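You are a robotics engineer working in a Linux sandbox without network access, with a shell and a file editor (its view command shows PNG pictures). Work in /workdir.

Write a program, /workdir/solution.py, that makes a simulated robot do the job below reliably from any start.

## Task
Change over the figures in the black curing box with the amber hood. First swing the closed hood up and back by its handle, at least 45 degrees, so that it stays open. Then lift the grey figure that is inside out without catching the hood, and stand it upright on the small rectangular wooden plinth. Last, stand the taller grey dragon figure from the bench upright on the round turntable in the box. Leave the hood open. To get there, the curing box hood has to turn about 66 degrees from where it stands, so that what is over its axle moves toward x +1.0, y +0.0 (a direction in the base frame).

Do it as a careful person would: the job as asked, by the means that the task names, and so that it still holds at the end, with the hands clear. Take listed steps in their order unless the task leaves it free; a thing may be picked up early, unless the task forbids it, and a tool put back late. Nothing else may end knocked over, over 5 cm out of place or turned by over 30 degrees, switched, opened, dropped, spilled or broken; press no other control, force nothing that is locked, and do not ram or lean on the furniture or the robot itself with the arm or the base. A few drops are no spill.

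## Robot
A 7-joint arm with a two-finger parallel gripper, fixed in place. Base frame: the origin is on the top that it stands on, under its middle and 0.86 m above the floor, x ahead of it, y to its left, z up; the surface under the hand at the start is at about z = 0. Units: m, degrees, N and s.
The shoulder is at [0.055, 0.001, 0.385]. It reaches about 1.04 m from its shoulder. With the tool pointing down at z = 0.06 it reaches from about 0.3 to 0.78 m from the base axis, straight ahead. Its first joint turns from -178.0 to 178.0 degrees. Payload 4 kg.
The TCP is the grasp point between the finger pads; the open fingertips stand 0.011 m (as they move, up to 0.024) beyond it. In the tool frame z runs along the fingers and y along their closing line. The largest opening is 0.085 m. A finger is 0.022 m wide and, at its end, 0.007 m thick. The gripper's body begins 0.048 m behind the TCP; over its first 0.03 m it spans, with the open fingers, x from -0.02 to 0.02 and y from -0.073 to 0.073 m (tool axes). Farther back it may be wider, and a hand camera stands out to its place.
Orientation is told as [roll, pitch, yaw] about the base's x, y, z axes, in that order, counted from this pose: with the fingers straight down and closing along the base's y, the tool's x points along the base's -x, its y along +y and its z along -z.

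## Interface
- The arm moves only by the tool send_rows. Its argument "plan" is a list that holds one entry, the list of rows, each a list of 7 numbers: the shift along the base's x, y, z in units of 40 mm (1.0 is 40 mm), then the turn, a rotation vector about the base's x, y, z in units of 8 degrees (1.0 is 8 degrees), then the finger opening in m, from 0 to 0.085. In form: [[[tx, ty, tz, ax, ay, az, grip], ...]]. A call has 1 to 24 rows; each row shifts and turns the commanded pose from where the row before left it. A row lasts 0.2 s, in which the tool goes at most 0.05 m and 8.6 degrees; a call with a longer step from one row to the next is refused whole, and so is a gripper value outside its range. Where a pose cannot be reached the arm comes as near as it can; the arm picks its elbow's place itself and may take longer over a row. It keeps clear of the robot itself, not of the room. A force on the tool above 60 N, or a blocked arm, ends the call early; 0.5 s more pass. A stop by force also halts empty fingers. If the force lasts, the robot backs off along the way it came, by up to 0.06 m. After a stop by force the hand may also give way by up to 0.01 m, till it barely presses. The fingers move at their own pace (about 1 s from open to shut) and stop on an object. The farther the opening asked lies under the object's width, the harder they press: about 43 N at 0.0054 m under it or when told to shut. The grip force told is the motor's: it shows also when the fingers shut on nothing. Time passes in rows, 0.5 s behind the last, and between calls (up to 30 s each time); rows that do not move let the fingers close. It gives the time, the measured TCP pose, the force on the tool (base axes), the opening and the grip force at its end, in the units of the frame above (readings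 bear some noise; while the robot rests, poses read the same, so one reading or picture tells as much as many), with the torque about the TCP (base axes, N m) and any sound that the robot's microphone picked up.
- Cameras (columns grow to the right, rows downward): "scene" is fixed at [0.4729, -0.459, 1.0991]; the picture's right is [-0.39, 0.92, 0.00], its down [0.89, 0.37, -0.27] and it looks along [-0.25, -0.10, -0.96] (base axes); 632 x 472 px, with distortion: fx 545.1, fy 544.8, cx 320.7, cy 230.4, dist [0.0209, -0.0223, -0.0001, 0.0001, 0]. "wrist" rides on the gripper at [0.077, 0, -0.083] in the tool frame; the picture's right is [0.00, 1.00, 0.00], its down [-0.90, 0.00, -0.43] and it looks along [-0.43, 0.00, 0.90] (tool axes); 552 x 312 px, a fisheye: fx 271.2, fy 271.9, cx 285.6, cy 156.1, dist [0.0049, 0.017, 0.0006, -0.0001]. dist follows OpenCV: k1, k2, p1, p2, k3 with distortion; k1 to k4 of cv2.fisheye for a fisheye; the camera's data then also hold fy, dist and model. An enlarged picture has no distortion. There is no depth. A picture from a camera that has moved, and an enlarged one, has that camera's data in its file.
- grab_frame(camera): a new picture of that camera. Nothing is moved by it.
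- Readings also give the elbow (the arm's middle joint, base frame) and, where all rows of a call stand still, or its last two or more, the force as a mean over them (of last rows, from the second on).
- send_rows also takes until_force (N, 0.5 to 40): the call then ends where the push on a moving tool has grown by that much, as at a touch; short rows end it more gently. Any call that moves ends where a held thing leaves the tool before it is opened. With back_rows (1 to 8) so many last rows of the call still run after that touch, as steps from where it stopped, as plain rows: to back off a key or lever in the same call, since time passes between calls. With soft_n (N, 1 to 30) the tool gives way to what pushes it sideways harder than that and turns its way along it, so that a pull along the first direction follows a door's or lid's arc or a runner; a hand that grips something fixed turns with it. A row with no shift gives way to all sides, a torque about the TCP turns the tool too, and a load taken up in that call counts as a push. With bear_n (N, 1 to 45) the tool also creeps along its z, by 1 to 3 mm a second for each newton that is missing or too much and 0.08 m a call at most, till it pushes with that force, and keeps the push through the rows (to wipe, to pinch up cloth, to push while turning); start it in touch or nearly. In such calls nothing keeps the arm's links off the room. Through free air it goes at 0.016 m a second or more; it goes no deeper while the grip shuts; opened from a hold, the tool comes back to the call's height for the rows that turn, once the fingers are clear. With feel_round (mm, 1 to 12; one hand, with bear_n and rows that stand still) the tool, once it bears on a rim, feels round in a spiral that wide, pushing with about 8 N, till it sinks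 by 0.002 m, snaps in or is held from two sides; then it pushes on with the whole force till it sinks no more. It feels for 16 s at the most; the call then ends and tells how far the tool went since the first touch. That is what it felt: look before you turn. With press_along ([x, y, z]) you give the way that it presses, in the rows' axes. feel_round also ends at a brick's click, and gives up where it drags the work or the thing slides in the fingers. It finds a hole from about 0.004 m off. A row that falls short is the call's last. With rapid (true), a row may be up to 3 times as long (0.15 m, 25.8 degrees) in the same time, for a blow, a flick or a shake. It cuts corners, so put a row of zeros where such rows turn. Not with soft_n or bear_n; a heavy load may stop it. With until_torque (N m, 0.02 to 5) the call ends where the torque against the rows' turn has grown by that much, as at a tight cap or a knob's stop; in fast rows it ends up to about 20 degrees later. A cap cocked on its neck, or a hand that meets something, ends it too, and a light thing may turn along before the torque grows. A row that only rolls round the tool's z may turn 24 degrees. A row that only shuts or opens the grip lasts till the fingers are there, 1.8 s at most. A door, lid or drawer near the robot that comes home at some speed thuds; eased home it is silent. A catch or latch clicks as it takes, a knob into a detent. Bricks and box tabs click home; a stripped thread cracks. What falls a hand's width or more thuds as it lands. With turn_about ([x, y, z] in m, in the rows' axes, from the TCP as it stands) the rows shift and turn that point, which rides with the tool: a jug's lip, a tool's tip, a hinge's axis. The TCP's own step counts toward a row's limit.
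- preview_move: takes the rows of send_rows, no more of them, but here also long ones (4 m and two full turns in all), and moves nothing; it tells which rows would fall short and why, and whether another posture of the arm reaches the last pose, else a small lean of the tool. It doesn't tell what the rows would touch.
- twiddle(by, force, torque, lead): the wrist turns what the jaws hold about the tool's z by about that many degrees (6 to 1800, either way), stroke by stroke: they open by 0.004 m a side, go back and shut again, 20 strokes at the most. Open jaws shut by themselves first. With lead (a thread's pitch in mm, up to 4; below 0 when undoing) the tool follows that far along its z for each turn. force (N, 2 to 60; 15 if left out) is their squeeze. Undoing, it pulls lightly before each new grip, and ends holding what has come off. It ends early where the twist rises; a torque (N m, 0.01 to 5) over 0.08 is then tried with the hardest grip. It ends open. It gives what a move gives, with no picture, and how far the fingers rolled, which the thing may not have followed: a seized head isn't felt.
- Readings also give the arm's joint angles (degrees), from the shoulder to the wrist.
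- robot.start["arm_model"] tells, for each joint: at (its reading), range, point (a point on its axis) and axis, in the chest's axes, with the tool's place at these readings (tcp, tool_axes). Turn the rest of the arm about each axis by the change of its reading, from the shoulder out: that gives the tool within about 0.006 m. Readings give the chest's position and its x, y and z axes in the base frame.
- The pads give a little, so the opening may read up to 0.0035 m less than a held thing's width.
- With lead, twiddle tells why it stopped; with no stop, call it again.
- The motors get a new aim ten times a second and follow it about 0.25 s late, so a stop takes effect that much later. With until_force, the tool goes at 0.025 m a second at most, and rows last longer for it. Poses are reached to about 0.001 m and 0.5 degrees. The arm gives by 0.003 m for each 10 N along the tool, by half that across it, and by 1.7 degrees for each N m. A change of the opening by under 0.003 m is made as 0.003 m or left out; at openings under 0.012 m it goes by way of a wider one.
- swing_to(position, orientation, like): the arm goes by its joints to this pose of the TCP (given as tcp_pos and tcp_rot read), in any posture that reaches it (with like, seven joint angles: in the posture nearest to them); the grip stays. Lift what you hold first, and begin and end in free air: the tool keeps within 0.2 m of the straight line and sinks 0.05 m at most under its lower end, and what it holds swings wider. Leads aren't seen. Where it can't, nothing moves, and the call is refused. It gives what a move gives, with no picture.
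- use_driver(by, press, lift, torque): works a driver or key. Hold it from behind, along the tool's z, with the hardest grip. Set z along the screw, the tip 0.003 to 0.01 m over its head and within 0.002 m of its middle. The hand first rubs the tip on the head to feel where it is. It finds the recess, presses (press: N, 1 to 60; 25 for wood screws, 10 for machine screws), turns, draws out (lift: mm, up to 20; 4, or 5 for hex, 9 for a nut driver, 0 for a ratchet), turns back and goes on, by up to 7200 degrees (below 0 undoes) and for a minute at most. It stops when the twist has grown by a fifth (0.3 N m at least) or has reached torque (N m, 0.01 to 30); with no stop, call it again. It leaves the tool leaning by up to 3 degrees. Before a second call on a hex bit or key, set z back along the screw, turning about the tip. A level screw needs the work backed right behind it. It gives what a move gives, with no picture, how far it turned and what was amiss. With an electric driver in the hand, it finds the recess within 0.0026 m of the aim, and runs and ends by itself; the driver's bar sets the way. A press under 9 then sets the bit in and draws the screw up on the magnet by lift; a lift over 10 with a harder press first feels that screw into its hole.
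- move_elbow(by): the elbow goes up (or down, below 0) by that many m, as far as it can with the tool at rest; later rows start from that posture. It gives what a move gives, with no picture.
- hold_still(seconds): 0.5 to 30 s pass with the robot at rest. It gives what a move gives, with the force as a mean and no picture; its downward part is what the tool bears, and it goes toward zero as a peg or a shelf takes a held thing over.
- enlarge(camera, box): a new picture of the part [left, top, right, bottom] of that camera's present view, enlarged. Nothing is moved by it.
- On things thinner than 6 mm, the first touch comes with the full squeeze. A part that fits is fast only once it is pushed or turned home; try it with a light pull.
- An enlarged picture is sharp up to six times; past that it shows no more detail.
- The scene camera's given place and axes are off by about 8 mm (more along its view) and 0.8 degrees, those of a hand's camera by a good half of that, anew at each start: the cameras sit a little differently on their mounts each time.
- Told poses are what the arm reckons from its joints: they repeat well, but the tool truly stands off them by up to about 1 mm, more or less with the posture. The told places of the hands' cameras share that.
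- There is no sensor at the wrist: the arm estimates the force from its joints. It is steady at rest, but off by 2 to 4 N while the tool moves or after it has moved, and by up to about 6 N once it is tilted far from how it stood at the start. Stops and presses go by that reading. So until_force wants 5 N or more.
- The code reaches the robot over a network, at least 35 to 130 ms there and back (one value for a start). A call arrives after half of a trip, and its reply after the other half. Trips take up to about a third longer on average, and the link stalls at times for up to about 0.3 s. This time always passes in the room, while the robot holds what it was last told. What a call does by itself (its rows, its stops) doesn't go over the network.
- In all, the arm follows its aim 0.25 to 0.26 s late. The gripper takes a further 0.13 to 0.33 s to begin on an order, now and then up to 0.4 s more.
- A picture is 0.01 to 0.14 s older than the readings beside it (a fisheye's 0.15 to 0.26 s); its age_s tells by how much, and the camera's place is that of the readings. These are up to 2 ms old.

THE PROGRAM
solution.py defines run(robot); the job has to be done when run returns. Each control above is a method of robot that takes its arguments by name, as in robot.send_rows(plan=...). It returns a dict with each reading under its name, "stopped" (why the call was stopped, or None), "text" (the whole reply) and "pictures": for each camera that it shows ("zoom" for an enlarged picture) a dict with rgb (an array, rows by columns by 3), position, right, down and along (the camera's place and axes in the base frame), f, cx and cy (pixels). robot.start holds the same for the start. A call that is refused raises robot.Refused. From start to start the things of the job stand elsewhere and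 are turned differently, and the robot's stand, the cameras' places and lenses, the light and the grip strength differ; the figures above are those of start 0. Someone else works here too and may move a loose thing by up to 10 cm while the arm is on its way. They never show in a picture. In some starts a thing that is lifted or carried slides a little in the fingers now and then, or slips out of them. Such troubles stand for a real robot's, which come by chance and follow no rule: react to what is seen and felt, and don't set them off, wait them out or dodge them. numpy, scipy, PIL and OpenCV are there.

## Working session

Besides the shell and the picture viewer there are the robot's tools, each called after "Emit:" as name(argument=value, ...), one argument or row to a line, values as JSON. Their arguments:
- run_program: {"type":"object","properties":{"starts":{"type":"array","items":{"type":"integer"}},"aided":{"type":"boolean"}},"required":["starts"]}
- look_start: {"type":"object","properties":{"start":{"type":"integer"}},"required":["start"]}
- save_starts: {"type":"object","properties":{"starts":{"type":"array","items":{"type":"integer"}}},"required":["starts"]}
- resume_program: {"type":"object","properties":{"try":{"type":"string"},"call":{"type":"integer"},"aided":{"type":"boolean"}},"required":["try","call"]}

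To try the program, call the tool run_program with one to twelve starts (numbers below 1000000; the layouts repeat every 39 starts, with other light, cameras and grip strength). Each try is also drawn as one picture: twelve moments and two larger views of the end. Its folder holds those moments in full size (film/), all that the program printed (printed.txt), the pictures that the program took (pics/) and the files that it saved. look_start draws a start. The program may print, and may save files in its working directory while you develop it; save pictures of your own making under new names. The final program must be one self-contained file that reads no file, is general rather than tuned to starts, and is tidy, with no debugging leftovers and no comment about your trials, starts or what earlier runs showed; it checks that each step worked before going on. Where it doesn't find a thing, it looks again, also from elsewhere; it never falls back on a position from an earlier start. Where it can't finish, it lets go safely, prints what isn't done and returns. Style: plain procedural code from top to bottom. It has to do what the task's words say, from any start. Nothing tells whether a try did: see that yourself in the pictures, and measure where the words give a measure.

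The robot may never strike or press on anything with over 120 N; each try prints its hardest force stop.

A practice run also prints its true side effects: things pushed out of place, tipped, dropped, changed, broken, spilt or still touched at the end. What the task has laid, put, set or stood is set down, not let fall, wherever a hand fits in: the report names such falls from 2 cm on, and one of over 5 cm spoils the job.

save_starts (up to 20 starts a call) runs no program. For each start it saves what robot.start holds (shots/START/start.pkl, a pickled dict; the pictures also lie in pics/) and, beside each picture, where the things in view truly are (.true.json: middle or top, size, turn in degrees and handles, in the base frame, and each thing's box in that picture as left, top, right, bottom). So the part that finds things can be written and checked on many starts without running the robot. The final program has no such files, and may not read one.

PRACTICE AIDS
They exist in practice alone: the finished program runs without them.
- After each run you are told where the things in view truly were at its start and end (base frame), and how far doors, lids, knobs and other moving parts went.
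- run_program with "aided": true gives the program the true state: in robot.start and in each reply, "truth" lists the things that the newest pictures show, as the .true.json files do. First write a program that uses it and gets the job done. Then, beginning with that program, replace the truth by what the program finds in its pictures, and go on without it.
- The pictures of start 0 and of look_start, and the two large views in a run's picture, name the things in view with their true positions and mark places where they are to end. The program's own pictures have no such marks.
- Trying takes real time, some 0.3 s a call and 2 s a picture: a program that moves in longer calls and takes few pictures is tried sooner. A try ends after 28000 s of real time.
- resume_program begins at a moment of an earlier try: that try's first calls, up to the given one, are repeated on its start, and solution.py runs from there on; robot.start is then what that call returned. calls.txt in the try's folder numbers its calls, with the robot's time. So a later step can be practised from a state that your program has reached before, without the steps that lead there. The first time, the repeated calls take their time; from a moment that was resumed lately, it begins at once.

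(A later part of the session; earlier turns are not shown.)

```bash
cd /workdir; cat src/a_head.py src/b_see.py src/c_move.py
```

```text
"""Change over the figures in the curing box: open the hood, robot figure out, dragon in."""
import itertools
from types import SimpleNamespace

import cv2
import numpy as np
from scipy.ndimage import distance_transform_edt, gaussian_filter, map_coordinates, maximum_filter
from scipy.optimize import least_squares
from scipy.spatial.transform import Rotation

UP = np.array([0.0, 0.0, 1.0])

# The curing box, in its own frame: origin on the bench under the turntable, x toward the hinge.
BOX_SIZE = np.array([0.29, 0.23, 0.04])
BOX_MIDDLE = np.array([-0.03, 0.0, 0.0])
TABLE_RADIUS, TABLE_TOP = 0.058, 0.048
BUTTON = np.array([-0.145, 0.07, 0.046])
DISPLAY = np.array([-0.145, -0.025, 0.041])
HINGE = np.array([0.092, 0.0, 0.044])
HANDLE = np.array([-0.078, 0.0, 0.197])
HOOD_SIZE = np.array([0.182, 0.19, 0.128])
LAMP_POST = np.array([0.065, -0.07, 0.155])
HOOD_SWING, HOOD_OPEN = 73, 63

# Space left to the machines beside the box, in its frame: x from, y from, y to, height.
MACHINES = [(-0.11, 0.165, 0.7, 0.114), (-0.02, 0.165, 0.7, 0.2), (-0.085, -0.7, -0.13, 0.1),
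            (-0.2, -0.7, -0.34, 0.32), (-0.35, 0.46, 0.7, 0.15), (-0.07, 0.42, 0.7, 0.32)]

# Poses of the hand, in the box's frame, that show the bench and the box.
BENCH_LOOKS = [(-0.265, 0.24, 0.4, 0, 0, -40), (-0.385, 0.24, 0.38, 0, 0, 0), (-0.385, 0, 0.36, -20, 0, 0),
               (-0.245, -0.02, 0.32, -20, 15, 0)]
BOX_LOOKS = [(-0.285, 0.06, 0.32, 0, 0, 80), (-0.195, 0.05, 0.3, 0, -25, 0)]
HOOD_LOOK = (-0.15, 0.1, 0.31, 0, -25, -15)
BESIDE_HOOD = (-0.065, 0.1, 0.32)
REST = (-0.3, 0.15, 0.33, 0, 0, 0)

# The loose things.
PLINTH_SIZE = np.array([0.1, 0.08, 0.025])
BASE_RADIUS, BASE_HEIGHT = 0.0255, 0.014
JUG_FOOT, JUG_RADIUS, JUG_HEIGHT = 0.05, 0.06, 0.145
JUG_HANDLE = np.array([[0.065, 0.0095, 0.13], [0.098, 0.0095, 0.128], [0.095, 0.0095, 0.03]])
CLUTTER_HEIGHT = 0.048

# The figures. Their marks are prominent points, in mm from the middle of the foot. A grip is the
# figure's turn against the hand, its leeway, the hand's shift to the side in m, and its cost.
ROBOT = dict(
    name="robot figure", height=0.08, grip_height=0.045, lean=38,
    grips=[(0, 18, 0, 0), (180, 18, 0, 0), (90, 18, 0, 0.6), (-90, 18, 0, 0.6)],
    marks=[(18, -2, 66), (-19, 0, 66), (3, -3, 74), (-2, 1, 72), (9, 8, 64), (-5, 5, 64), (10, -6, 64),
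           (-11, -6, 64), (15, 4, 66), (-12, 3, 62), (14, 11, 70), (-14, 11, 70), (0, -12, 56),
           (7, -19, 34), (5, -22, 24), (3, 19, 24), (-2, 19, 32)])
DRAGON = dict(
    name="dragon", height=0.106, grip_height=0.07, lean=32,
    grips=[(10, 18, 0.002, 0), (62, 14, 0.011, 0.4), (-128, 14, -0.01, 0.4), (110, 10, -0.012, 1),
           (180, 10, -0.004, 1.6)],
    marks=[(4, -9, 102), (-4, -9, 92), (-8, -7, 84), (-10, -1, 80), (-13, 5, 78), (-7, 6, 82), (-15, 13, 90),
           (-16, 19, 94), (-25, 17, 84), (-27, 23, 80), (-29, 14, 70), (-2, 9, 88), (4, 12, 92),
           (14, 16, 93), (28, 20, 82), (29, 15, 70), (13, 0, 56)])
LYING_TILT = 96

# Balls that cover one half of the open hand: x, y, z and radius in mm, in the tool's frame.
HALF_HAND = np.array([
    (0, 47, 3, 9), (0, 51, -20, 14), (0, 55, -45, 19), (0, 50, -70, 22), (0, 18, -70, 23), (-33, 5, -88, 22),
    (97, 8, -101, 25), (72, 5, -100, 23), (63, 24, -150, 27), (0, 2, -110, 45), (0, 2, -160, 46),
    (0, 2, -220, 48), (0, 2, -300, 58)]) / 1000
HAND = np.concatenate([HALF_HAND, HALF_HAND * [1, -1, 1, 1]])
OPEN, WRIST_BACK, TRAVEL_HEIGHT, STAND_OFF = 0.085, 0.31, 0.3, 0.07
CARRY_GAP = 0.012
CELL = np.array([0.006, 0.006, 0.004])
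CORNER = np.array([-0.75, -0.51, 0.0])

hand = SimpleNamespace()
room = SimpleNamespace(plinth=SimpleNamespace())


# ---------------------------------------------------------------- geometry

def unit(v):
    return v / (np.linalg.norm(v, axis=-1, keepdims=True) + 1e-12)


def turned(roll=0.0, pitch=0.0, yaw=0.0):
    """Rotation matrices from angles in degrees, which may be arrays."""
    angles = np.stack(np.broadcast_arrays(roll, pitch, yaw), -1)
    matrices = Rotation.from_euler("xyz", angles.reshape(-1, 3), degrees=True).as_matrix()
    return matrices.reshape(angles.shape + (3,))


def placed(points, at, axes):
    """Points of a body, in the base frame, for one pose of the body or for many."""
    return np.asarray(at)[..., None, :] + np.asarray(points) @ np.swapaxes(axes, -1, -2)


def local(points, thing):
    return (points - thing.at) @ thing.axes


def body(at, axes):
    return SimpleNamespace(at=np.asarray(at, float), axes=axes)


def flat_body(pose):
    """A thing on the bench, from [x, y, yaw]."""
    return body(on_level(pose, 0.0), turned(yaw=pose[..., 2]))


def on_level(xy, z):
    return np.concatenate([xy[..., :2], np.broadcast_to(z, xy.shape[:-1])[..., None]], -1)


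def grid(*ranges):
    return np.stack(np.meshgrid(*ranges, indexing="ij"), -1).reshape(-1, len(ranges))


def circle(radius, count=28):
    angle = np.linspace(0, 2 * np.pi, count, endpoint=False)
    return np.stack([radius * np.cos(angle), radius * np.sin(angle), 0 * angle], -1)


def rectangle(size, count=9):
    corners = np.array([[1, 1, 0], [-1, 1, 0], [-1, -1, 0], [1, -1, 0], [1, 1, 0]]) * size / 2
    return np.concatenate([np.linspace(a, b, count) for a, b in zip(corners, corners[1:])])


# ---------------------------------------------------------------- pictures

def make_view(picture):
    """A pinhole picture with its camera's pose and the channels that are matched."""
    log = np.log(picture["rgb"].astype(np.float32) + 12)
    red, green, blue = log.transpose(2, 0, 1)
    down, right = np.gradient(gaussian_filter(log.mean(2), 1.0))
    edges = -(right + 1j * down) ** 2
    return SimpleNamespace(
        rgb=picture["rgb"], at=np.array(picture["position"], float), f=picture["f"],
        axes=np.column_stack([picture["right"], picture["down"], picture["along"]]),
        middle=np.array([picture["cx"], picture["cy"]]), blurred={},
        hidden=np.zeros(red.shape, bool),
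        channels={"dark": -log.mean(2), "warm": red - blue, "grain": edges / (np.abs(edges) + 0.04 ** 2),
                  "purple": np.minimum(red, blue) - green + 0.3 * np.minimum(blue - red, 0.5),
                  "cyan": np.minimum(green, blue) - red})


def project(view, points):
    seen = (points - view.at) @ view.axes
    return seen[..., :2] / np.maximum(seen[..., 2:], 1e-3) * view.f + view.middle


def rays(view, pixels):
    flat = (pixels - view.middle) / view.f
    return unit(on_level(flat, 1.0) @ view.axes.T)


def all_pixels(view):
    rows, columns = view.rgb.shape[:2]
    return np.stack(np.meshgrid(np.arange(columns), np.arange(rows)), -1)


def mask_fingers(view, tcp, tool, opening):
    along = rays(view, all_pixels(view)) @ tool
    eye = (view.at - tcp) @ tool
    tip = 0.027 - 0.014 * (opening / 0.085) ** 2
    for x in np.linspace(-0.012, 0.013, 11):
        reach = (x - eye[0]) / np.minimum(along[..., 0], -1e-6)
        outward = np.abs(eye[1] + reach * along[..., 1]) - opening / 2
        back = tip - eye[2] - reach * along[..., 2]
        view.hidden |= (back > 0) & (outward > -0.004) & (outward < 0.012 + 0.4 * back) | (back > tip + 0.04)


def sample(view, channel, pixels, blur=1.0):
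    """A channel's values at these pixels; nan outside the picture and behind the fingers."""
    blur = max(0.7, round(2 * blur) / 2)
    if (channel, blur) not in view.blurred:
        smooth = gaussian_filter(view.channels[channel], blur)
        view.blurred[channel, blur] = np.where(view.hidden, np.nan, smooth)
    return map_coordinates(view.blurred[channel, blur], [pixels[..., 1], pixels[..., 0]],
                           order=1, cval=np.nan)


def pixel_size(view, points):
    return float(np.median(np.linalg.norm(points - view.at, axis=-1))) / view.f


def grain(view, points, scale):
    """The edges at these points, as complex numbers whose phase is twice the edge's angle."""
    blur = 0.6 * scale / pixel_size(view, points[..., 0, :])
    return np.nan_to_num(sample(view, "grain", project(view, points), blur))


def loop_match(views, loops, scale):
    """How well the pictures' edges run along closed loops of points, up to 1."""
    total = 0.0
    for view in views:
        pixels = project(view, loops)
        along = unit(np.roll(pixels, -1, -2) - np.roll(pixels, 1, -2)) @ [1, -1j]
        total = total + (grain(view, loops, scale) * along ** 2).real.mean(-1)
    return total / len(views)


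def edge_steps(view, channel, loops, scale):
    """Along closed loops of points: the channel's step from outside to inside, and weights."""
    pixels = project(view, loops)
    side = np.roll(pixels, -1, -2) - pixels
    middle = pixels + side / 2
    out = unit(side[..., ::-1] * [1, -1])
    out *= np.sign(((middle - middle.mean(-2, keepdims=True)) * out).sum(-1, keepdims=True))
    reach = max(1.2, scale / pixel_size(view, loops[..., 0, :]))
    inside, outside = (sample(view, channel, middle + way * reach * out, reach / 2) for way in (-1, 1))
    length = np.linalg.norm(side, axis=-1)
    return inside - outside, length / length.sum(-1, keepdims=True)


def outline_match(views, channel, outline, height, at, axes, scale, contrast):
    """How well a prism's outline shows, from -1 to 1, for each pose of the middle of its foot."""
    foot = placed(outline, at, axes)
    axis = axes[..., None, :, 2]
    normal = placed(np.cross(np.roll(outline, -1, 0) - np.roll(outline, 1, 0), UP), 0 * at, axes)
    total, seen = 0.0, 0.0
    for view in views:
        to_eye = view.at - foot
        far = (normal * to_eye).sum(-1) * ((to_eye - axis * height / 2) * axis).sum(-1) < 0
        step, weight = edge_steps(view, channel, foot + far[..., None] * height * axis, scale)
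        total = total + np.nansum(weight * np.tanh(step / contrast), -1)
        seen = seen + (weight * np.isfinite(step)).sum(-1)
    return total / np.maximum(seen, 0.5 + 0.25 * len(views))


def best_fit(score, poses, steps, scale, keep=6):
    """Rate these poses coarsely, then refine the best few. Gives the best pose and its score."""
    steps = np.array(steps, float)
    rated = np.concatenate([score(part, scale) for part in np.array_split(poses, len(poses) // 8000 + 1)])
    leads = []
    for _ in range(keep):
        leads.append(poses[np.argmax(rated)])
        rated[(np.abs(poses - leads[-1]) <= 2.5 * steps).all(1)] = -np.inf
    leads = np.array(leads)
    moves = grid(*[(0, -1, 1)] * len(steps))
    for shrink in (0.6, 0.5, 0.4, 0.3, 0.25, 0.2, 0.15, 0.1, 0.07):
        trials = leads[:, None] + moves * steps * shrink
        rated = score(trials.reshape(-1, len(steps)), max(0.0012, scale * shrink)).reshape(keep, -1)
        leads = trials[np.arange(keep), rated.argmax(1)]
    return leads[rated.max(1).argmax()], rated.max()


def shifted(view, error):
    axes = view.axes @ Rotation.from_rotvec(error[3:]).as_matrix()
    return SimpleNamespace(**{**vars(view), "at": view.at + view.axes @ error[:3], "axes": axes})


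def mounting_error(views):
    """The wrist camera's shift and turn on its mount that make these views agree."""
    sift = cv2.SIFT_create(contrastThreshold=0.015, enable_precise_upscale=True)
    found = [sift.detectAndCompute(cv2.cvtColor(view.rgb, cv2.COLOR_RGB2GRAY), np.uint8(~view.hidden))
             for view in views]
    pairs = []
    for (a, (spots_a, marks_a)), (b, (spots_b, marks_b)) in itertools.combinations(zip(views, found), 2):
        if min(len(spots_a), len(spots_b)) > 1:
            same = [first for first, second in cv2.BFMatcher().knnMatch(marks_a, marks_b, k=2)
                    if first.distance < 0.75 * second.distance]
            pairs.append((a, np.reshape([spots_a[m.queryIdx].pt for m in same], (-1, 2)),
                          b, np.reshape([spots_b[m.trainIdx].pt for m in same], (-1, 2))))

    def misses(error):
        result = [np.zeros(0)]
        for a, pixels_a, b, pixels_b in pairs:
            a, b = shifted(a, error), shifted(b, error)
            rays_a, rays_b = rays(a, pixels_a), rays(b, pixels_b)
            plane_a, plane_b = np.cross(b.at - a.at, rays_a), np.cross(b.at - a.at, rays_b)
            result.append(a.f * (plane_a * rays_b).sum(1) / np.sqrt((plane_a ** 2 + plane_b ** 2).sum(1)))
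        return np.concatenate(result)

    error, usual = np.zeros(6), np.array([0.004] * 3 + [0.008] * 3)
    for gate, softness in ((12, 3), (3, 1), (1.5, 0.5)):
        good = np.abs(misses(error)) < gate
        error = least_squares(lambda e: np.r_[misses(e)[good], e / usual], error,
                              loss="soft_l1", f_scale=softness, x_scale=usual).x
    return error


# ---------------------------------------------------------------- moving
# A pose of the hand is [x, y, z, roll, pitch, yaw].

def tool_axes(pose):
    return turned(pose[..., 3], pose[..., 4], pose[..., 5]) * [-1, 1, -1]


def bearing(at):
    """The direction of a point from the shoulder."""
    return np.degrees(np.arctan2(at[..., 1] - hand.shoulder[1], at[..., 0] - hand.shoulder[0]))


def pose_of(at, angles):
    """The pose with its yaw counted so that no move between two poses passes the wrist's stop."""
    at, angles = np.broadcast_arrays(np.asarray(at, float), np.asarray(angles, float))
    yaw = bearing(at) + (angles[..., 2] - bearing(at)) % 360
    return np.concatenate([at, angles[..., :2], yaw[..., None]], -1)


def angles_of(tool):
    flat = Rotation.from_matrix((tool * [-1, 1, -1]).reshape(-1, 3, 3)).as_euler("xyz", degrees=True)
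    return flat.reshape(tool.shape[:-1])


def backed(pose, distance):
    """The pose drawn back along the fingers."""
    return np.concatenate([pose[..., :3] - distance * tool_axes(pose)[..., 2], pose[..., 3:]], -1)


def raised(pose, height):
    return pose + height * np.eye(6)[2]


def note(reply):
    hand.pose = pose_of(reply["tcp_pos"], reply["tcp_rot"])
    hand.width, hand.squeeze = reply["width"], reply["finger_force"]
    return reply


def rows_along(poses):
    """One row from each pose to the next."""
    tools = tool_axes(poses)
    turns = Rotation.from_matrix(tools[1:] @ tools[:-1].transpose(0, 2, 1)).as_rotvec(degrees=True)
    return np.c_[np.diff(poses[:, :3], axis=0) / 0.04, turns / 8, [hand.grip] * len(turns)].tolist()


def send(rows, **options):
    """Run the rows. Gives the reason if the robot stopped on the way, else None."""
    for first in range(0, len(rows), 24):
        reply = note(hand.robot.send_rows(plan=[rows[first:first + 24]], **options))
        if reply["stopped"]:
            return reply["stopped"]
    return None


def move(*poses, step=0.04, **options):
    way = [hand.pose]
    for pose in poses:
        gap = pose - way[-1]
        count = int(max(np.linalg.norm(gap[:3]) / step, np.abs(gap[3:]).sum() / 8) + 0.99)
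        way += list(np.linspace(way[-1], pose, count + 1)[1:])
    return send(rows_along(np.array(way)), **options) if len(way) > 1 else None


def set_grip(opening):
    hand.grip = opening
    send([[0, 0, 0, 0, 0, 0, opening]])


def take_view(target=None, radius=0.1):
    """A wrist picture round the target, or a wide one."""
    send([[0, 0, 0, 0, 0, 0, hand.grip]] * 2)
    tool, lens = tool_axes(hand.pose), hand.lens
    centre, half = np.array([lens.cx, lens.size[1] / 2]), lens.size[1] / 2
    if target is not None:
        seen = ((target - hand.pose[:3]) @ tool - lens.at) @ lens.axes
        centre = [lens.cx, lens.cy] + lens.f * np.arccos(unit(seen)[2]) * unit(seen[:2])
        half = min(half, lens.f * radius / np.linalg.norm(seen))
    corner = np.clip(centre - half, 0, lens.size - 2 * half)
    reply = hand.robot.enlarge(camera="wrist", box=[int(v) for v in (*corner, *(corner + 2 * half))])
    view = shifted(make_view(reply["pictures"]["zoom"]), lens.error)
    mask_fingers(view, hand.pose[:3], tool, hand.width)
    return view


def begin(robot):
    start = robot.start
    hand.robot, hand.grip, hand.load = robot, OPEN, None
    hand.shoulder = np.array(start["chest position"]) + [0.055, 0, 0]
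    note(start)
    picture, tool = start["pictures"]["wrist"], tool_axes(hand.pose)
    view = make_view(picture)
    hand.lens = SimpleNamespace(
        at=(view.at - hand.pose[:3]) @ tool, axes=tool.T @ view.axes, f=view.f, cx=picture["cx"],
        cy=picture["cy"], size=np.array(view.rgb.shape[1::-1]), error=np.zeros(6))


def pose_above(target):
    """A pose that has the camera straight over the target, leaning outward if that is far."""
    span = min(np.linalg.norm((target - hand.shoulder)[:2]), 0.8)
    over = on_level(hand.shoulder + turned(yaw=bearing(target))[:, 0] * span, TRAVEL_HEIGHT + 0.01)
    pose = pose_of(over, [-max(0, span - 0.48) * 115, 10, bearing(target) + 90])
    pose[:2] -= (tool_axes(pose) @ hand.lens.at)[:2]
    return pose
```

```bash
cd /workdir; cat src/d_find.py src/e_plan.py
```

```text
# ---------------------------------------------------------------- finding things

def around(point, reach, step):
    span = np.arange(-reach, reach + step / 2, step)
    return point[0] + span, point[1] + span


def bench_cells(step):
    """Places on the bench before the machines, in the base frame."""
    cells = grid(np.arange(-0.55, -0.11, step), np.arange(-0.36, 0.44, step), [0.0])
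    return placed(cells, room.box.at, room.box.axes)


def within(points, thing, size, middle=0.0):
    return (np.abs(local(points, thing) - middle)[..., :2] < size[:2] / 2).all(-1)


def level(points):
    """The height of what a figure would stand on at these places."""
    return np.select([np.linalg.norm((points - room.box.at)[..., :2], axis=-1) < TABLE_RADIUS,
                      within(points, room.box, BOX_SIZE, BOX_MIDDLE), within(points, room.plinth, PLINTH_SIZE)],
                     [TABLE_TOP, BOX_SIZE[2], PLINTH_SIZE[2]], 0.0)


def hood_at(box, angle):
    """The hood as a body with its origin in the middle of its open side."""
    axes = box.axes @ turned(pitch=angle)
    return body(box.at + box.axes @ HINGE - axes[..., 0] * HOOD_SIZE[0] / 2, axes)


def hood_match(views, hood, scale):
    return outline_match(views, "warm", rectangle(HOOD_SIZE), HOOD_SIZE[2], hood.at, hood.axes, scale, 0.3)


def box_match(views, poses, scale):
    """The amber hood's outline, with the purple button and the cyan display before it."""
    box = flat_body(poses)
    score = 2 * hood_match(views, hood_at(box, 0.0), scale)
    for channel, spots in (("purple", [BUTTON]), ("cyan", DISPLAY + np.outer([-1, 0, 1], [0, 0.02, 0]))):
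        spots = placed(spots, box.at, box.axes)
        colour = [sample(view, channel, project(view, spots), 0.005 / pixel_size(view, spots)) for view in views]
        score += np.nan_to_num(np.tanh(np.mean(colour, -1) / 0.3)).max(0) / 2
    return score / 3


def spot_box(view):
    """The box anywhere in one picture, roughly."""
    cyan = sample(view, "cyan", all_pixels(view), 0.008 * view.f / view.at[2])
    cyan = np.nan_to_num(cyan)
    peaks = np.argwhere((cyan == maximum_filter(cyan, 9)) & (cyan > 0.1))
    peaks = peaks[np.argsort(-cyan[tuple(peaks.T)])[:40]]
    if not len(peaks):
        return None
    toward = rays(view, peaks[:, ::-1])
    displays = view.at + toward * (DISPLAY[2] - view.at[2]) / toward[:, 2:]
    turns = grid(np.arange(-180, 180, 5.0), np.arange(-0.03, 0.031, 0.01))
    offsets = np.einsum("nij,nj->ni", turned(yaw=turns[:, 0]), DISPLAY + np.outer(turns[:, 1], [0, 1, 0]))
    poses = on_level(displays[:, None] - offsets, turns[:, 0]).reshape(-1, 3)
    pose, score = best_fit(lambda p, scale: box_match([view], p, scale), poses, [0.01, 0.01, 5], 0.008)
    return (pose, score) if score > 0.5 else None


def fit_box(views, rough):
    poses = grid(*around(rough, 0.05, 0.01), rough[2] + np.arange(-8, 9, 4))
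    return best_fit(lambda p, scale: box_match(views, p, scale), poses, [0.01, 0.01, 4], 0.006)


def fit_hood(views):
    angle, score = best_fit(lambda p, scale: hood_match(views, hood_at(room.box, p[:, 0]), scale),
                            grid(np.arange(0.0, 86.0)), [2], 0.004, keep=3)
    return angle[0], score


def fit_plinth(views, places):
    def score(poses, scale):
        plinth = flat_body(poses)
        return outline_match(views, "warm", rectangle(PLINTH_SIZE, 6), PLINTH_SIZE[2],
                             plinth.at, plinth.axes, scale, 0.2)

    places = places[~within(places, room.box, BOX_SIZE + 0.06, BOX_MIDDLE)]
    poses = np.concatenate([on_level(places, yaw) for yaw in range(0, 180, 15)])
    pose, score = best_fit(score, poses, [0.012, 0.012, 15], 0.008)
    return flat_body(pose), score


def base_match(views, at, axes, scale):
    return outline_match(views, "dark", circle(BASE_RADIUS), BASE_HEIGHT, at, axes, scale, 0.6)


def rim_match(views, figure, height, scale):
    return loop_match(views, placed(circle(BASE_RADIUS, 24) + height * UP, figure.at, figure.axes), scale)


def faint_lines(views, loops, scale):
    steps = np.concatenate([edge_steps(view, "dark", loop, scale)[0] for view in views for loop in loops], -1)
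    faint = np.tanh(np.abs(steps) / 0.05) * np.exp(-(steps / 0.5) ** 2)
    return np.nansum(faint, -1) / np.maximum(np.isfinite(steps).sum(-1), steps.shape[-1] / 3)


def fit_jug(views):
    """The clear jug shows only as faint lines: its rim, its foot and its handle."""
    def score(places, scale):
        return faint_lines(views, [on_level(places, z)[:, None] + circle(radius, 40)
                                   for radius, z in ((JUG_RADIUS, JUG_HEIGHT), (JUG_FOOT, 0.0))], scale)

    place, rating = best_fit(score, bench_cells(0.007)[:, :2], [0.007, 0.007], 0.003)
    jugs = flat_body(on_level(np.tile(place, (180, 1)), np.arange(0, 360, 2)))
    edge = np.concatenate([np.linspace(a, b, 10) for a, b in zip(JUG_HANDLE, JUG_HANDLE[1:])])
    handle = np.concatenate([edge, edge[::-1] * [1, -1, 1]])
    best = faint_lines(views, [placed(handle, jugs.at, jugs.axes)], 0.002).argmax()
    return body(jugs.at[best], jugs.axes[best]), rating


def map_cells():
    """The map's cells in the box's frame, and the same in the base frame."""
    xs, ys = CORNER[0] + CELL[0] * np.arange(170), CORNER[1] + CELL[1] * np.arange(190)
    cells = grid(xs, ys, [0.0]).reshape(len(xs), len(ys), 3)
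    return cells, placed(cells, room.box.at, room.box.axes)


def find_clutter(views):
    """The map's cells that show as bare bench in none of the views."""
    cells, ground = map_cells()
    bare = np.zeros(cells.shape[:2], bool)
    for view in views:
        plain = True
        for channel, limit in (("dark", 0.5), ("warm", 0.22), ("purple", 0.12)):
            usual = np.nanmedian(sample(view, channel, project(view, bench_cells(0.02))))
            plain = plain & (np.abs(sample(view, channel, project(view, ground + 0.02 * UP)) - usual) < limit)
        bare |= plain
    return ~bare & (cells[..., 0] < -0.11) & ~within(ground, room.box, BOX_SIZE + 0.02, BOX_MIDDLE)


def stereo(views, centre, reach):
    """Gives a function that tells, from 0 to 1, how well the views agree on a surface near points."""
    xs, ys = around(centre, reach, 0.0008)
    ground = grid(xs, ys, [0.0]).reshape(len(xs), len(ys), 3)
    details = [np.where(view.hidden, 0, gaussian_filter(view.channels["dark"], 0.8)
                        - gaussian_filter(view.channels["dark"], 3)) for view in views]
    layers = []
    for z in np.arange(0.0, 0.19, 0.002):
        flats = [cv2.remap(detail, project(view, ground + z * UP).astype(np.float32), None, cv2.INTER_LINEAR)
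                 for view, detail in zip(views, details)]
        flats = [(flat, np.sqrt(cv2.blur(flat * flat, (5, 5)) + 0.02 ** 2)) for flat in flats]
        agreement = np.min([cv2.blur(a * b, (5, 5)) / (size_a * size_b)
                            for (a, size_a), (b, size_b) in itertools.combinations(flats, 2)], 0)
        layers.append(cv2.blur(agreement.clip(0), (3, 3))[::2, ::2])
    near, wide = (maximum_filter(np.stack(layers, -1), (n, n, n + 2)) for n in (3, 5))

    def agreement_at(points, scale):
        index = np.moveaxis((points - ground[0, 0]) / [0.0016, 0.0016, 0.002], -1, 0)
        return map_coordinates(wide if scale > 0.0024 else near, index, order=1)

    return agreement_at


def figure_body(poses):
    """From its foot's [x, y, yaw] if it stands, or [x, y, heading, spin, tilt] if it lies."""
    ground = on_level(poses, level(on_level(poses, 0.0)))
    if poses.shape[-1] == 3:
        return body(ground, turned(yaw=poses[..., 2]))
    axes = turned(pitch=poses[..., 4], yaw=poses[..., 2]) @ turned(yaw=poses[..., 3])
    return body(ground + BASE_RADIUS * UP, axes)


def fit_figure(figure, views, centre, reach=0.072):
    """The figure near the centre, standing or else lying, or None."""
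    agreement = stereo(views, centre, reach + 0.05)
    marks = np.array(figure.marks) / 1000
    beside = np.concatenate([circle(0.045, 8) + 0.04 * UP, circle(0.045, 8) + 0.07 * UP,
                             circle(0.012, 4) + (figure.height + 0.025) * UP])
    other = next(other for other in room.figures if other is not figure)

    def shape_match(thing, scale):
        on, off = (agreement(placed(points, thing.at, thing.axes), scale).mean(-1) for points in (marks, beside))
        return on - off - (np.linalg.norm(thing.at - other.at, axis=-1) < 0.03)

    def score(poses, scale):
        thing = figure_body(poses)
        return shape_match(thing, scale) + rim_match(views, thing, BASE_HEIGHT, scale)

    poses = grid(*around(centre, reach, 0.004), np.arange(0, 360, 15))
    poses = poses[np.argsort(-shape_match(figure_body(poses), 0.003))[:6000]]
    pose, rating = best_fit(score, poses, [0.004, 0.004, 15], 0.003)
    thing = figure_body(pose)
    log("fit", figure.name, False, pose.round(3), round(rating, 2), round(shape_match(thing, 0.0012), 2))
    if rating > 0.78 and shape_match(thing, 0.0012) > 0.42:
        return thing
    return None


def facing_skin(figure, eye):
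    """Points in the figure's frame, roughly where an eye there sees its lower part."""
    toward = unit(on_level(eye, 0.0))
    across, height = grid(np.arange(-0.018, 0.019, 0.002), np.arange(0.022, figure.grip_height - 0.011, 0.002)).T
    trunk = np.outer(across, np.cross(UP, toward)) + np.outer(height, UP) + 0.006 * toward
    wall = np.concatenate([circle(BASE_RADIUS + 0.001, 80) + z * UP for z in np.arange(-0.002, 0.015, 0.002)])
    top = grid(*around([0, 0], 0.024, 0.0024), [0.018])
    base = np.concatenate([wall, top[np.linalg.norm(top[:, :2], axis=1) < 0.024]])
    return np.concatenate([trunk, base[base @ toward > -0.007]])


def follow_held(figure, view):
    """Correct the held figure's pose by matching its edges with those in the last view of it.

    Says whether the figure was recognised.
    """
    last_view, last = figure.last_seen
    skin = facing_skin(figure, local(last_view.at, last))
    pinched = local(hand.pose[:3], figure)

    def moved(changes):
        axes = turned(changes[..., 3], changes[..., 4]) @ figure.axes @ turned(yaw=changes[..., 5])
        foot = figure.at + changes[..., :3]
        return body(foot, axes), np.linalg.norm(foot + axes @ pinched - hand.pose[:3], axis=-1)

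    def score(changes, scale):
        points = skin[::7 if len(changes) > 4000 else 3 if len(changes) > 1 else 1]
        thing, slide = moved(changes)
        before = grain(last_view, placed(points, last.at, last.axes), scale)
        now = grain(view, placed(points, thing.at, thing.axes), scale)
        return ((unit(now) @ unit(before).conj()).real
                - 0.05 * (slide / 0.02) ** 2 - 0.001 * np.linalg.norm(changes[:, 3:], axis=1))

    rating = unchanged = score(np.zeros((1, 6)), 0.0012)[0]
    if unchanged < 0.65:
        leans = np.arange(-36, 37, 12)
        changes = grid(*around([0, 0], 0.048, 0.004), np.arange(-0.024, 0.013, 0.006), leans, leans, [0.0])
        change, rating = best_fit(score, changes[moved(changes)[1] < 0.026],
                                  [0.004, 0.004, 0.006, 12, 12, 20], 0.003, keep=3)
        log("  change", (change * [1000, 1000, 1000, 1, 1, 1]).round())
        if rating > max(0.33, unchanged + 0.08):
            vars(figure).update(vars(moved(change)[0]))
    log("held", round(unchanged, 2), round(rating, 2), (figure.at + figure.axes[:, 2] * (0.053 if figure.height > 0.1 else 0.0365)).round(3), "tilt", round(tilt_of(figure)))
    if rating > 0.33:
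        figure.last_seen = view, body(figure.at, figure.axes)
    return rating > 0.33

# ---------------------------------------------------------------- planning

def tilt_of(thing):
    return np.degrees(np.arccos(np.clip(thing.axes[..., 2, 2], -1, 1)))


def is_standing(figure):
    return tilt_of(figure) < 45


def spine(figure):
    return figure.at + np.outer([0.1, 0.45, 0.8], figure.axes[:, 2]) * figure.height


def map_room(moving):
    """Map the floor to carry over, and how far each place is from all but the moving figure."""
    cells, ground = map_cells()
    x, y = cells[..., 0], cells[..., 1]

    def disc(middle, radius, height):
        return height * (np.linalg.norm((ground - middle)[..., :2], axis=-1) < radius)

    known = within(ground, room.plinth, PLINTH_SIZE + 0.03)
    for point in np.concatenate([spine(figure) for figure in room.figures]):
        known |= disc(point, 0.042, True)
    button, post = placed([BUTTON, LAMP_POST], room.box.at, room.box.axes)
    room.clutter &= ~known
    low = np.max([level(ground), CLUTTER_HEIGHT * room.clutter, disc(button, 0.014, BUTTON[2])], 0)
    tall = [disc(post, 0.012, LAMP_POST[2])]
    tall += [height * ((x > front) & (y > right) & (y < left)) for front, right, left, height in MACHINES]
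    tall += [disc(point, 0.033, point[2] + 0.025) for figure in room.figures if figure is not moving
             for point in spine(figure)]
    if room.jug is not None:
        tall += [disc(room.jug.at, JUG_RADIUS + 0.003, JUG_HEIGHT),
                 disc(room.jug.at + 0.085 * room.jug.axes[:, 0], 0.02, JUG_HEIGHT - 0.01)]
    heights = CELL[2] * np.arange(80)
    solid = heights <= np.max([low, *tall], 0)[..., None] + 0.001
    near = (x > -0.1) & (np.abs(y) < 0.12)
    inside = local(ground[near][:, None] + np.outer(heights, UP), hood_at(room.box, room.hood_angle))
    solid[near] |= (np.abs(inside - HOOD_SIZE[2] / 2 * UP) < HOOD_SIZE / 2 + 0.002).all(-1)
    room.distance = distance_transform_edt(~solid, CELL)
    room.floor = maximum_filter(low, footprint=np.hypot(*np.mgrid[-7:8, -7:8]) < 7.1)


def on_map(table, points, order):
    index = np.moveaxis((local(points, room.box) - CORNER) / CELL, -1, 0)
    return map_coordinates(table, index[:table.ndim], order=order, mode="nearest")


def crowding(centres, radii):
    """0 where all the balls have room, and 1 for each one that just touches something."""
    gaps = on_map(room.distance, centres, 1) - radii
    return (np.clip(1 - gaps / 0.02, 0, 2) ** 3).sum(-1)


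def strain(poses):
    """0 for poses that the arm takes with ease, and over 1 near its limits."""
    span = np.linalg.norm(backed(poses, WRIST_BACK)[..., :3] - hand.shoulder, axis=-1)
    twist = np.abs(poses[..., 5] - bearing(poses) - 180)
    excess = [(span - 0.68) / 0.025, (0.35 - span) / 0.04, (twist - 158) / 10]
    return (np.maximum(excess, 0) ** 2).sum(0)


def way_in(poses):
    """From above, down to the stand-off, then along the fingers to the pose."""
    return [raised(backed(poses, STAND_OFF), 0.06), backed(poses, STAND_OFF), backed(poses, STAND_OFF / 2), poses]


def stance_cost(poses):
    way = np.array(way_in(poses))
    return (crowding(placed(HAND[:, :3], way[..., :3], tool_axes(way)), HAND[:, 3]) + strain(way)).max(0)


def in_tool(figure, pose):
    tool = tool_axes(pose)
    return body((figure.at - pose[:3]) @ tool, tool.T @ figure.axes)


def in_room(held, pose):
    tool = tool_axes(pose)
    return body(pose[:3] + tool @ held.at, tool @ held.axes)


def set_down_poses(held, pose, spots):
    """Poses that stand the held figure on one of the spots, with their costs, best first.

    Its heavy base rights the figure, so it may be left a little tilted where room is short.
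    """
    axis = in_room(held, pose).axes[:, 2]
    tilt = tilt_of(in_room(held, pose))
    choices = grid(np.arange(len(spots)), np.arange(0, 360, 5 if len(spots) == 1 else 15) + pose[5],
                   np.unique(np.minimum([0, 8, 16, 24, 32], tilt)))
    spot, yaw, left = spots[choices[:, 0].astype(int)], choices[:, 1], choices[:, 2]
    righting = Rotation.from_rotvec(np.outer(tilt - left, unit(np.cross(axis, UP))), degrees=True).as_matrix()
    angles = on_level(angles_of(righting @ tool_axes(pose)), yaw)
    foot = on_level(spot, level(spot) + BASE_RADIUS * np.sin(np.radians(left)))
    poses = pose_of(foot - tool_axes(np.c_[foot, angles]) @ held.at, angles)
    cost = (stance_cost(poses) + (left / 16) ** 2 + 0.003 * np.abs(poses - pose)[:, 3:].sum(1)
            + 4 * np.linalg.norm(poses[:, :2] - pose[:2], axis=1))
    order = np.argsort(cost)
    return poses[order], cost[order]


def from_button(points):
    return np.linalg.norm((local(points, room.box) - BUTTON)[..., :2], axis=-1)


def free_spots(figure):
    """The nearest level places with room for the figure, well back from the bench's edge."""
    spots = grid(*around(figure.at, 0.24, 0.03), [0.0])
    spots = np.concatenate([[figure.goal.at], on_level(spots, level(spots))])
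    even = np.ptp(level(spots[:, None] + circle(0.032, 8)), axis=1) == 0
    roomy = on_map(room.distance, on_level(spots, level(spots) + 0.06), 1) > 0.045
    bare = on_map(room.floor, spots, 0) <= level(spots) + 0.001
    depth = local(spots, room.box)[:, 0]
    spots = spots[even & roomy & bare & (from_button(spots) > 0.07) & (depth > -0.43) & (depth < 0.01)]
    return spots[np.argsort(np.linalg.norm(spots - figure.at, axis=1))[:20]]


def grasp_poses(figure, spots):
    """Poses to take the figure in, with their costs, best first. A lying one is taken by its base."""
    if is_standing(figure):
        yaw, lean = grid(np.arange(0, 360, 4), figure.lean + np.arange(-14, 15, 7)).T
        turn, leeway, shift, extra = np.array(figure.grips).T
        facing = np.degrees(np.arctan2(figure.axes[1, 0], figure.axes[0, 0]))
        off = ((facing - yaw[:, None] - turn + 180) % 360 - 180) / leeway
        costs = np.minimum(0.7 * off ** 2, 6) + extra
        cost = costs.min(1) + ((lean - figure.lean) / 12) ** 2
        grip = figure.at + figure.grip_height * UP + turned(yaw=yaw)[:, :, 1] * shift[np.abs(off).argmin(1), None]
        poses = backed(pose_of(grip, np.c_[0 * yaw, -lean, yaw]), 0.005)
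    else:
        heading = np.degrees(np.arctan2(figure.axes[1, 2], figure.axes[0, 2]))
        yaw, lean = grid(np.add.outer([heading, heading + 180], [-8, 0, 8]).ravel(), np.arange(-42, 43, 6)).T
        poses = backed(pose_of(figure.at + 0.009 * figure.axes[:, 2], np.c_[0 * yaw, -lean, yaw]), 0.008)
        cost = 50 * (tool_axes(poses)[:, :, 2] @ figure.axes[:, 2] < -0.58) + 30 * (1 - np.abs(np.cos(np.radians(yaw - heading))))
    cost = cost + stance_cost(poses)
    best = np.argsort(cost)[:24]
    cost = cost[best] + [set_down_poses(in_tool(figure, pose), pose, spots)[1][0] for pose in poses[best]]
    return poses[best][np.argsort(cost)], np.sort(cost)


def lay_ways(figure, held, nodes, count):
    """Ways of the hand that take the figure's foot through the nodes, with their lengths and costs.

    The figure keeps as low as the things under it and beside the hand allow, so that it cannot fall far.
    """
    rim = placed(circle(BASE_RADIUS, 8), held.at, held.axes)
    core = held.at + np.outer([0.45, 0.8], held.axes[:, 2]) * figure.height
    balls = np.concatenate([HAND, np.c_[rim + 0.008 * held.axes[:, 2], [0.0] * 8], np.c_[core, [0.028] * 2]])
    ways = np.concatenate([np.linspace(nodes[:, k], nodes[:, k + 1], count, axis=1) for k in range(3)], 1)
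    feet, tools = ways[..., :3].copy(), tool_axes(ways)
    floor = on_map(room.floor, feet, 0)
    underside = np.concatenate([placed(rim, 0 * UP, tools)[..., 2], placed(core, 0 * UP, tools)[..., 2] - 0.026], -1)
    ways[..., :3] = on_level(feet - tools @ held.at, floor + CARRY_GAP - underside.min(-1))
    lifts = np.array([0, 0.012, 0.03, 0.05, 0.075, 0.11, 0.15])
    centres = placed(balls[:, :3], ways[..., :3], tools)
    costs = np.stack([0.25 * crowding(centres + lift * UP, balls[:, 3]) + lift + 10 * lift ** 2 for lift in lifts], -1)
    ways[..., 2] += lifts[costs.argmin(-1)]
    lengths = (np.linalg.norm(np.gradient(feet[..., :2], axis=1), axis=-1)
               + 0.001 * np.abs(np.gradient(ways[..., 3:], axis=1)).sum(-1))
    hazards = floor - level(feet) + np.clip(0.07 - from_button(feet), 0, 0.03) * 30
    drops = ways[..., 2] + underside.min(-1) - level(feet)
    return ways, np.cumsum(lengths, 1), drops, ((0.05 + costs.min(-1) + hazards + 0.1 * strain(ways)) * lengths).sum(1)


def carry_way(figure, held, ends):
    """The cheapest way to just over one of the end poses: on to a place with room, turn there, then on.

    Gives its poses and how many of them make up the next leg. A leg ends low over the ground.
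    """
    start, ends = (np.concatenate([p[..., :3] + tool_axes(p) @ held.at, p[..., 3:]], -1) for p in (hand.pose, ends))
    turning = np.concatenate([[start[:3]], ends[:, :3], bench_cells(0.05)])
    turning = turning[local(turning, room.box)[:, 0] > min(-0.45, local(start[:3], room.box)[0] - 0.001)]
    nodes = np.tile(start, (len(turning), len(ends), 4, 1))
    nodes[:, :, 2:] = ends[:, None]
    nodes[:, :, 1:3, :3] = turning[:, None, None]
    nodes = nodes.reshape(-1, 4, 6)
    for count, keep in ((12, 8), (60, 1)):
        ways, gone, drops, costs = lay_ways(figure, held, nodes, count)
        best = np.argsort(costs)[:keep]
        nodes = nodes[best]
    way, gone, drops = ways[best[0]], gone[best[0]], drops[best[0]]
    ramped = (way[:, 2] - 3 * np.maximum(np.abs(gone - gone[:, None]) - 0.008, 0)).max(1)
    drops += ramped - way[:, 2]
    way[:, 2] = ramped
    kept = np.diff((gone[-1] - gone) // 0.012, append=-1) != 0
    way, gone, low = way[kept], gone[kept], drops[kept] < CARRY_GAP + 0.014
    halts = np.append((low[:-1] & (gone[:-1] > 0.04) & (~low[1:] | (gone[:-1] > 0.16)) & (gone[-1] - gone[:-1] > 0.03)), True)
    log("way", round(costs[best[0]], 3), nodes[0, 1, :2].round(2), way[-1].round(3), "drop", drops.max().round(3), "leg", round(gone[halts.argmax()], 2), round(gone[-1], 2))
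    return np.concatenate([[raised(hand.pose, max(0.0, way[0, 2] - hand.pose[2]))], way]), halts.argmax() + 2
```

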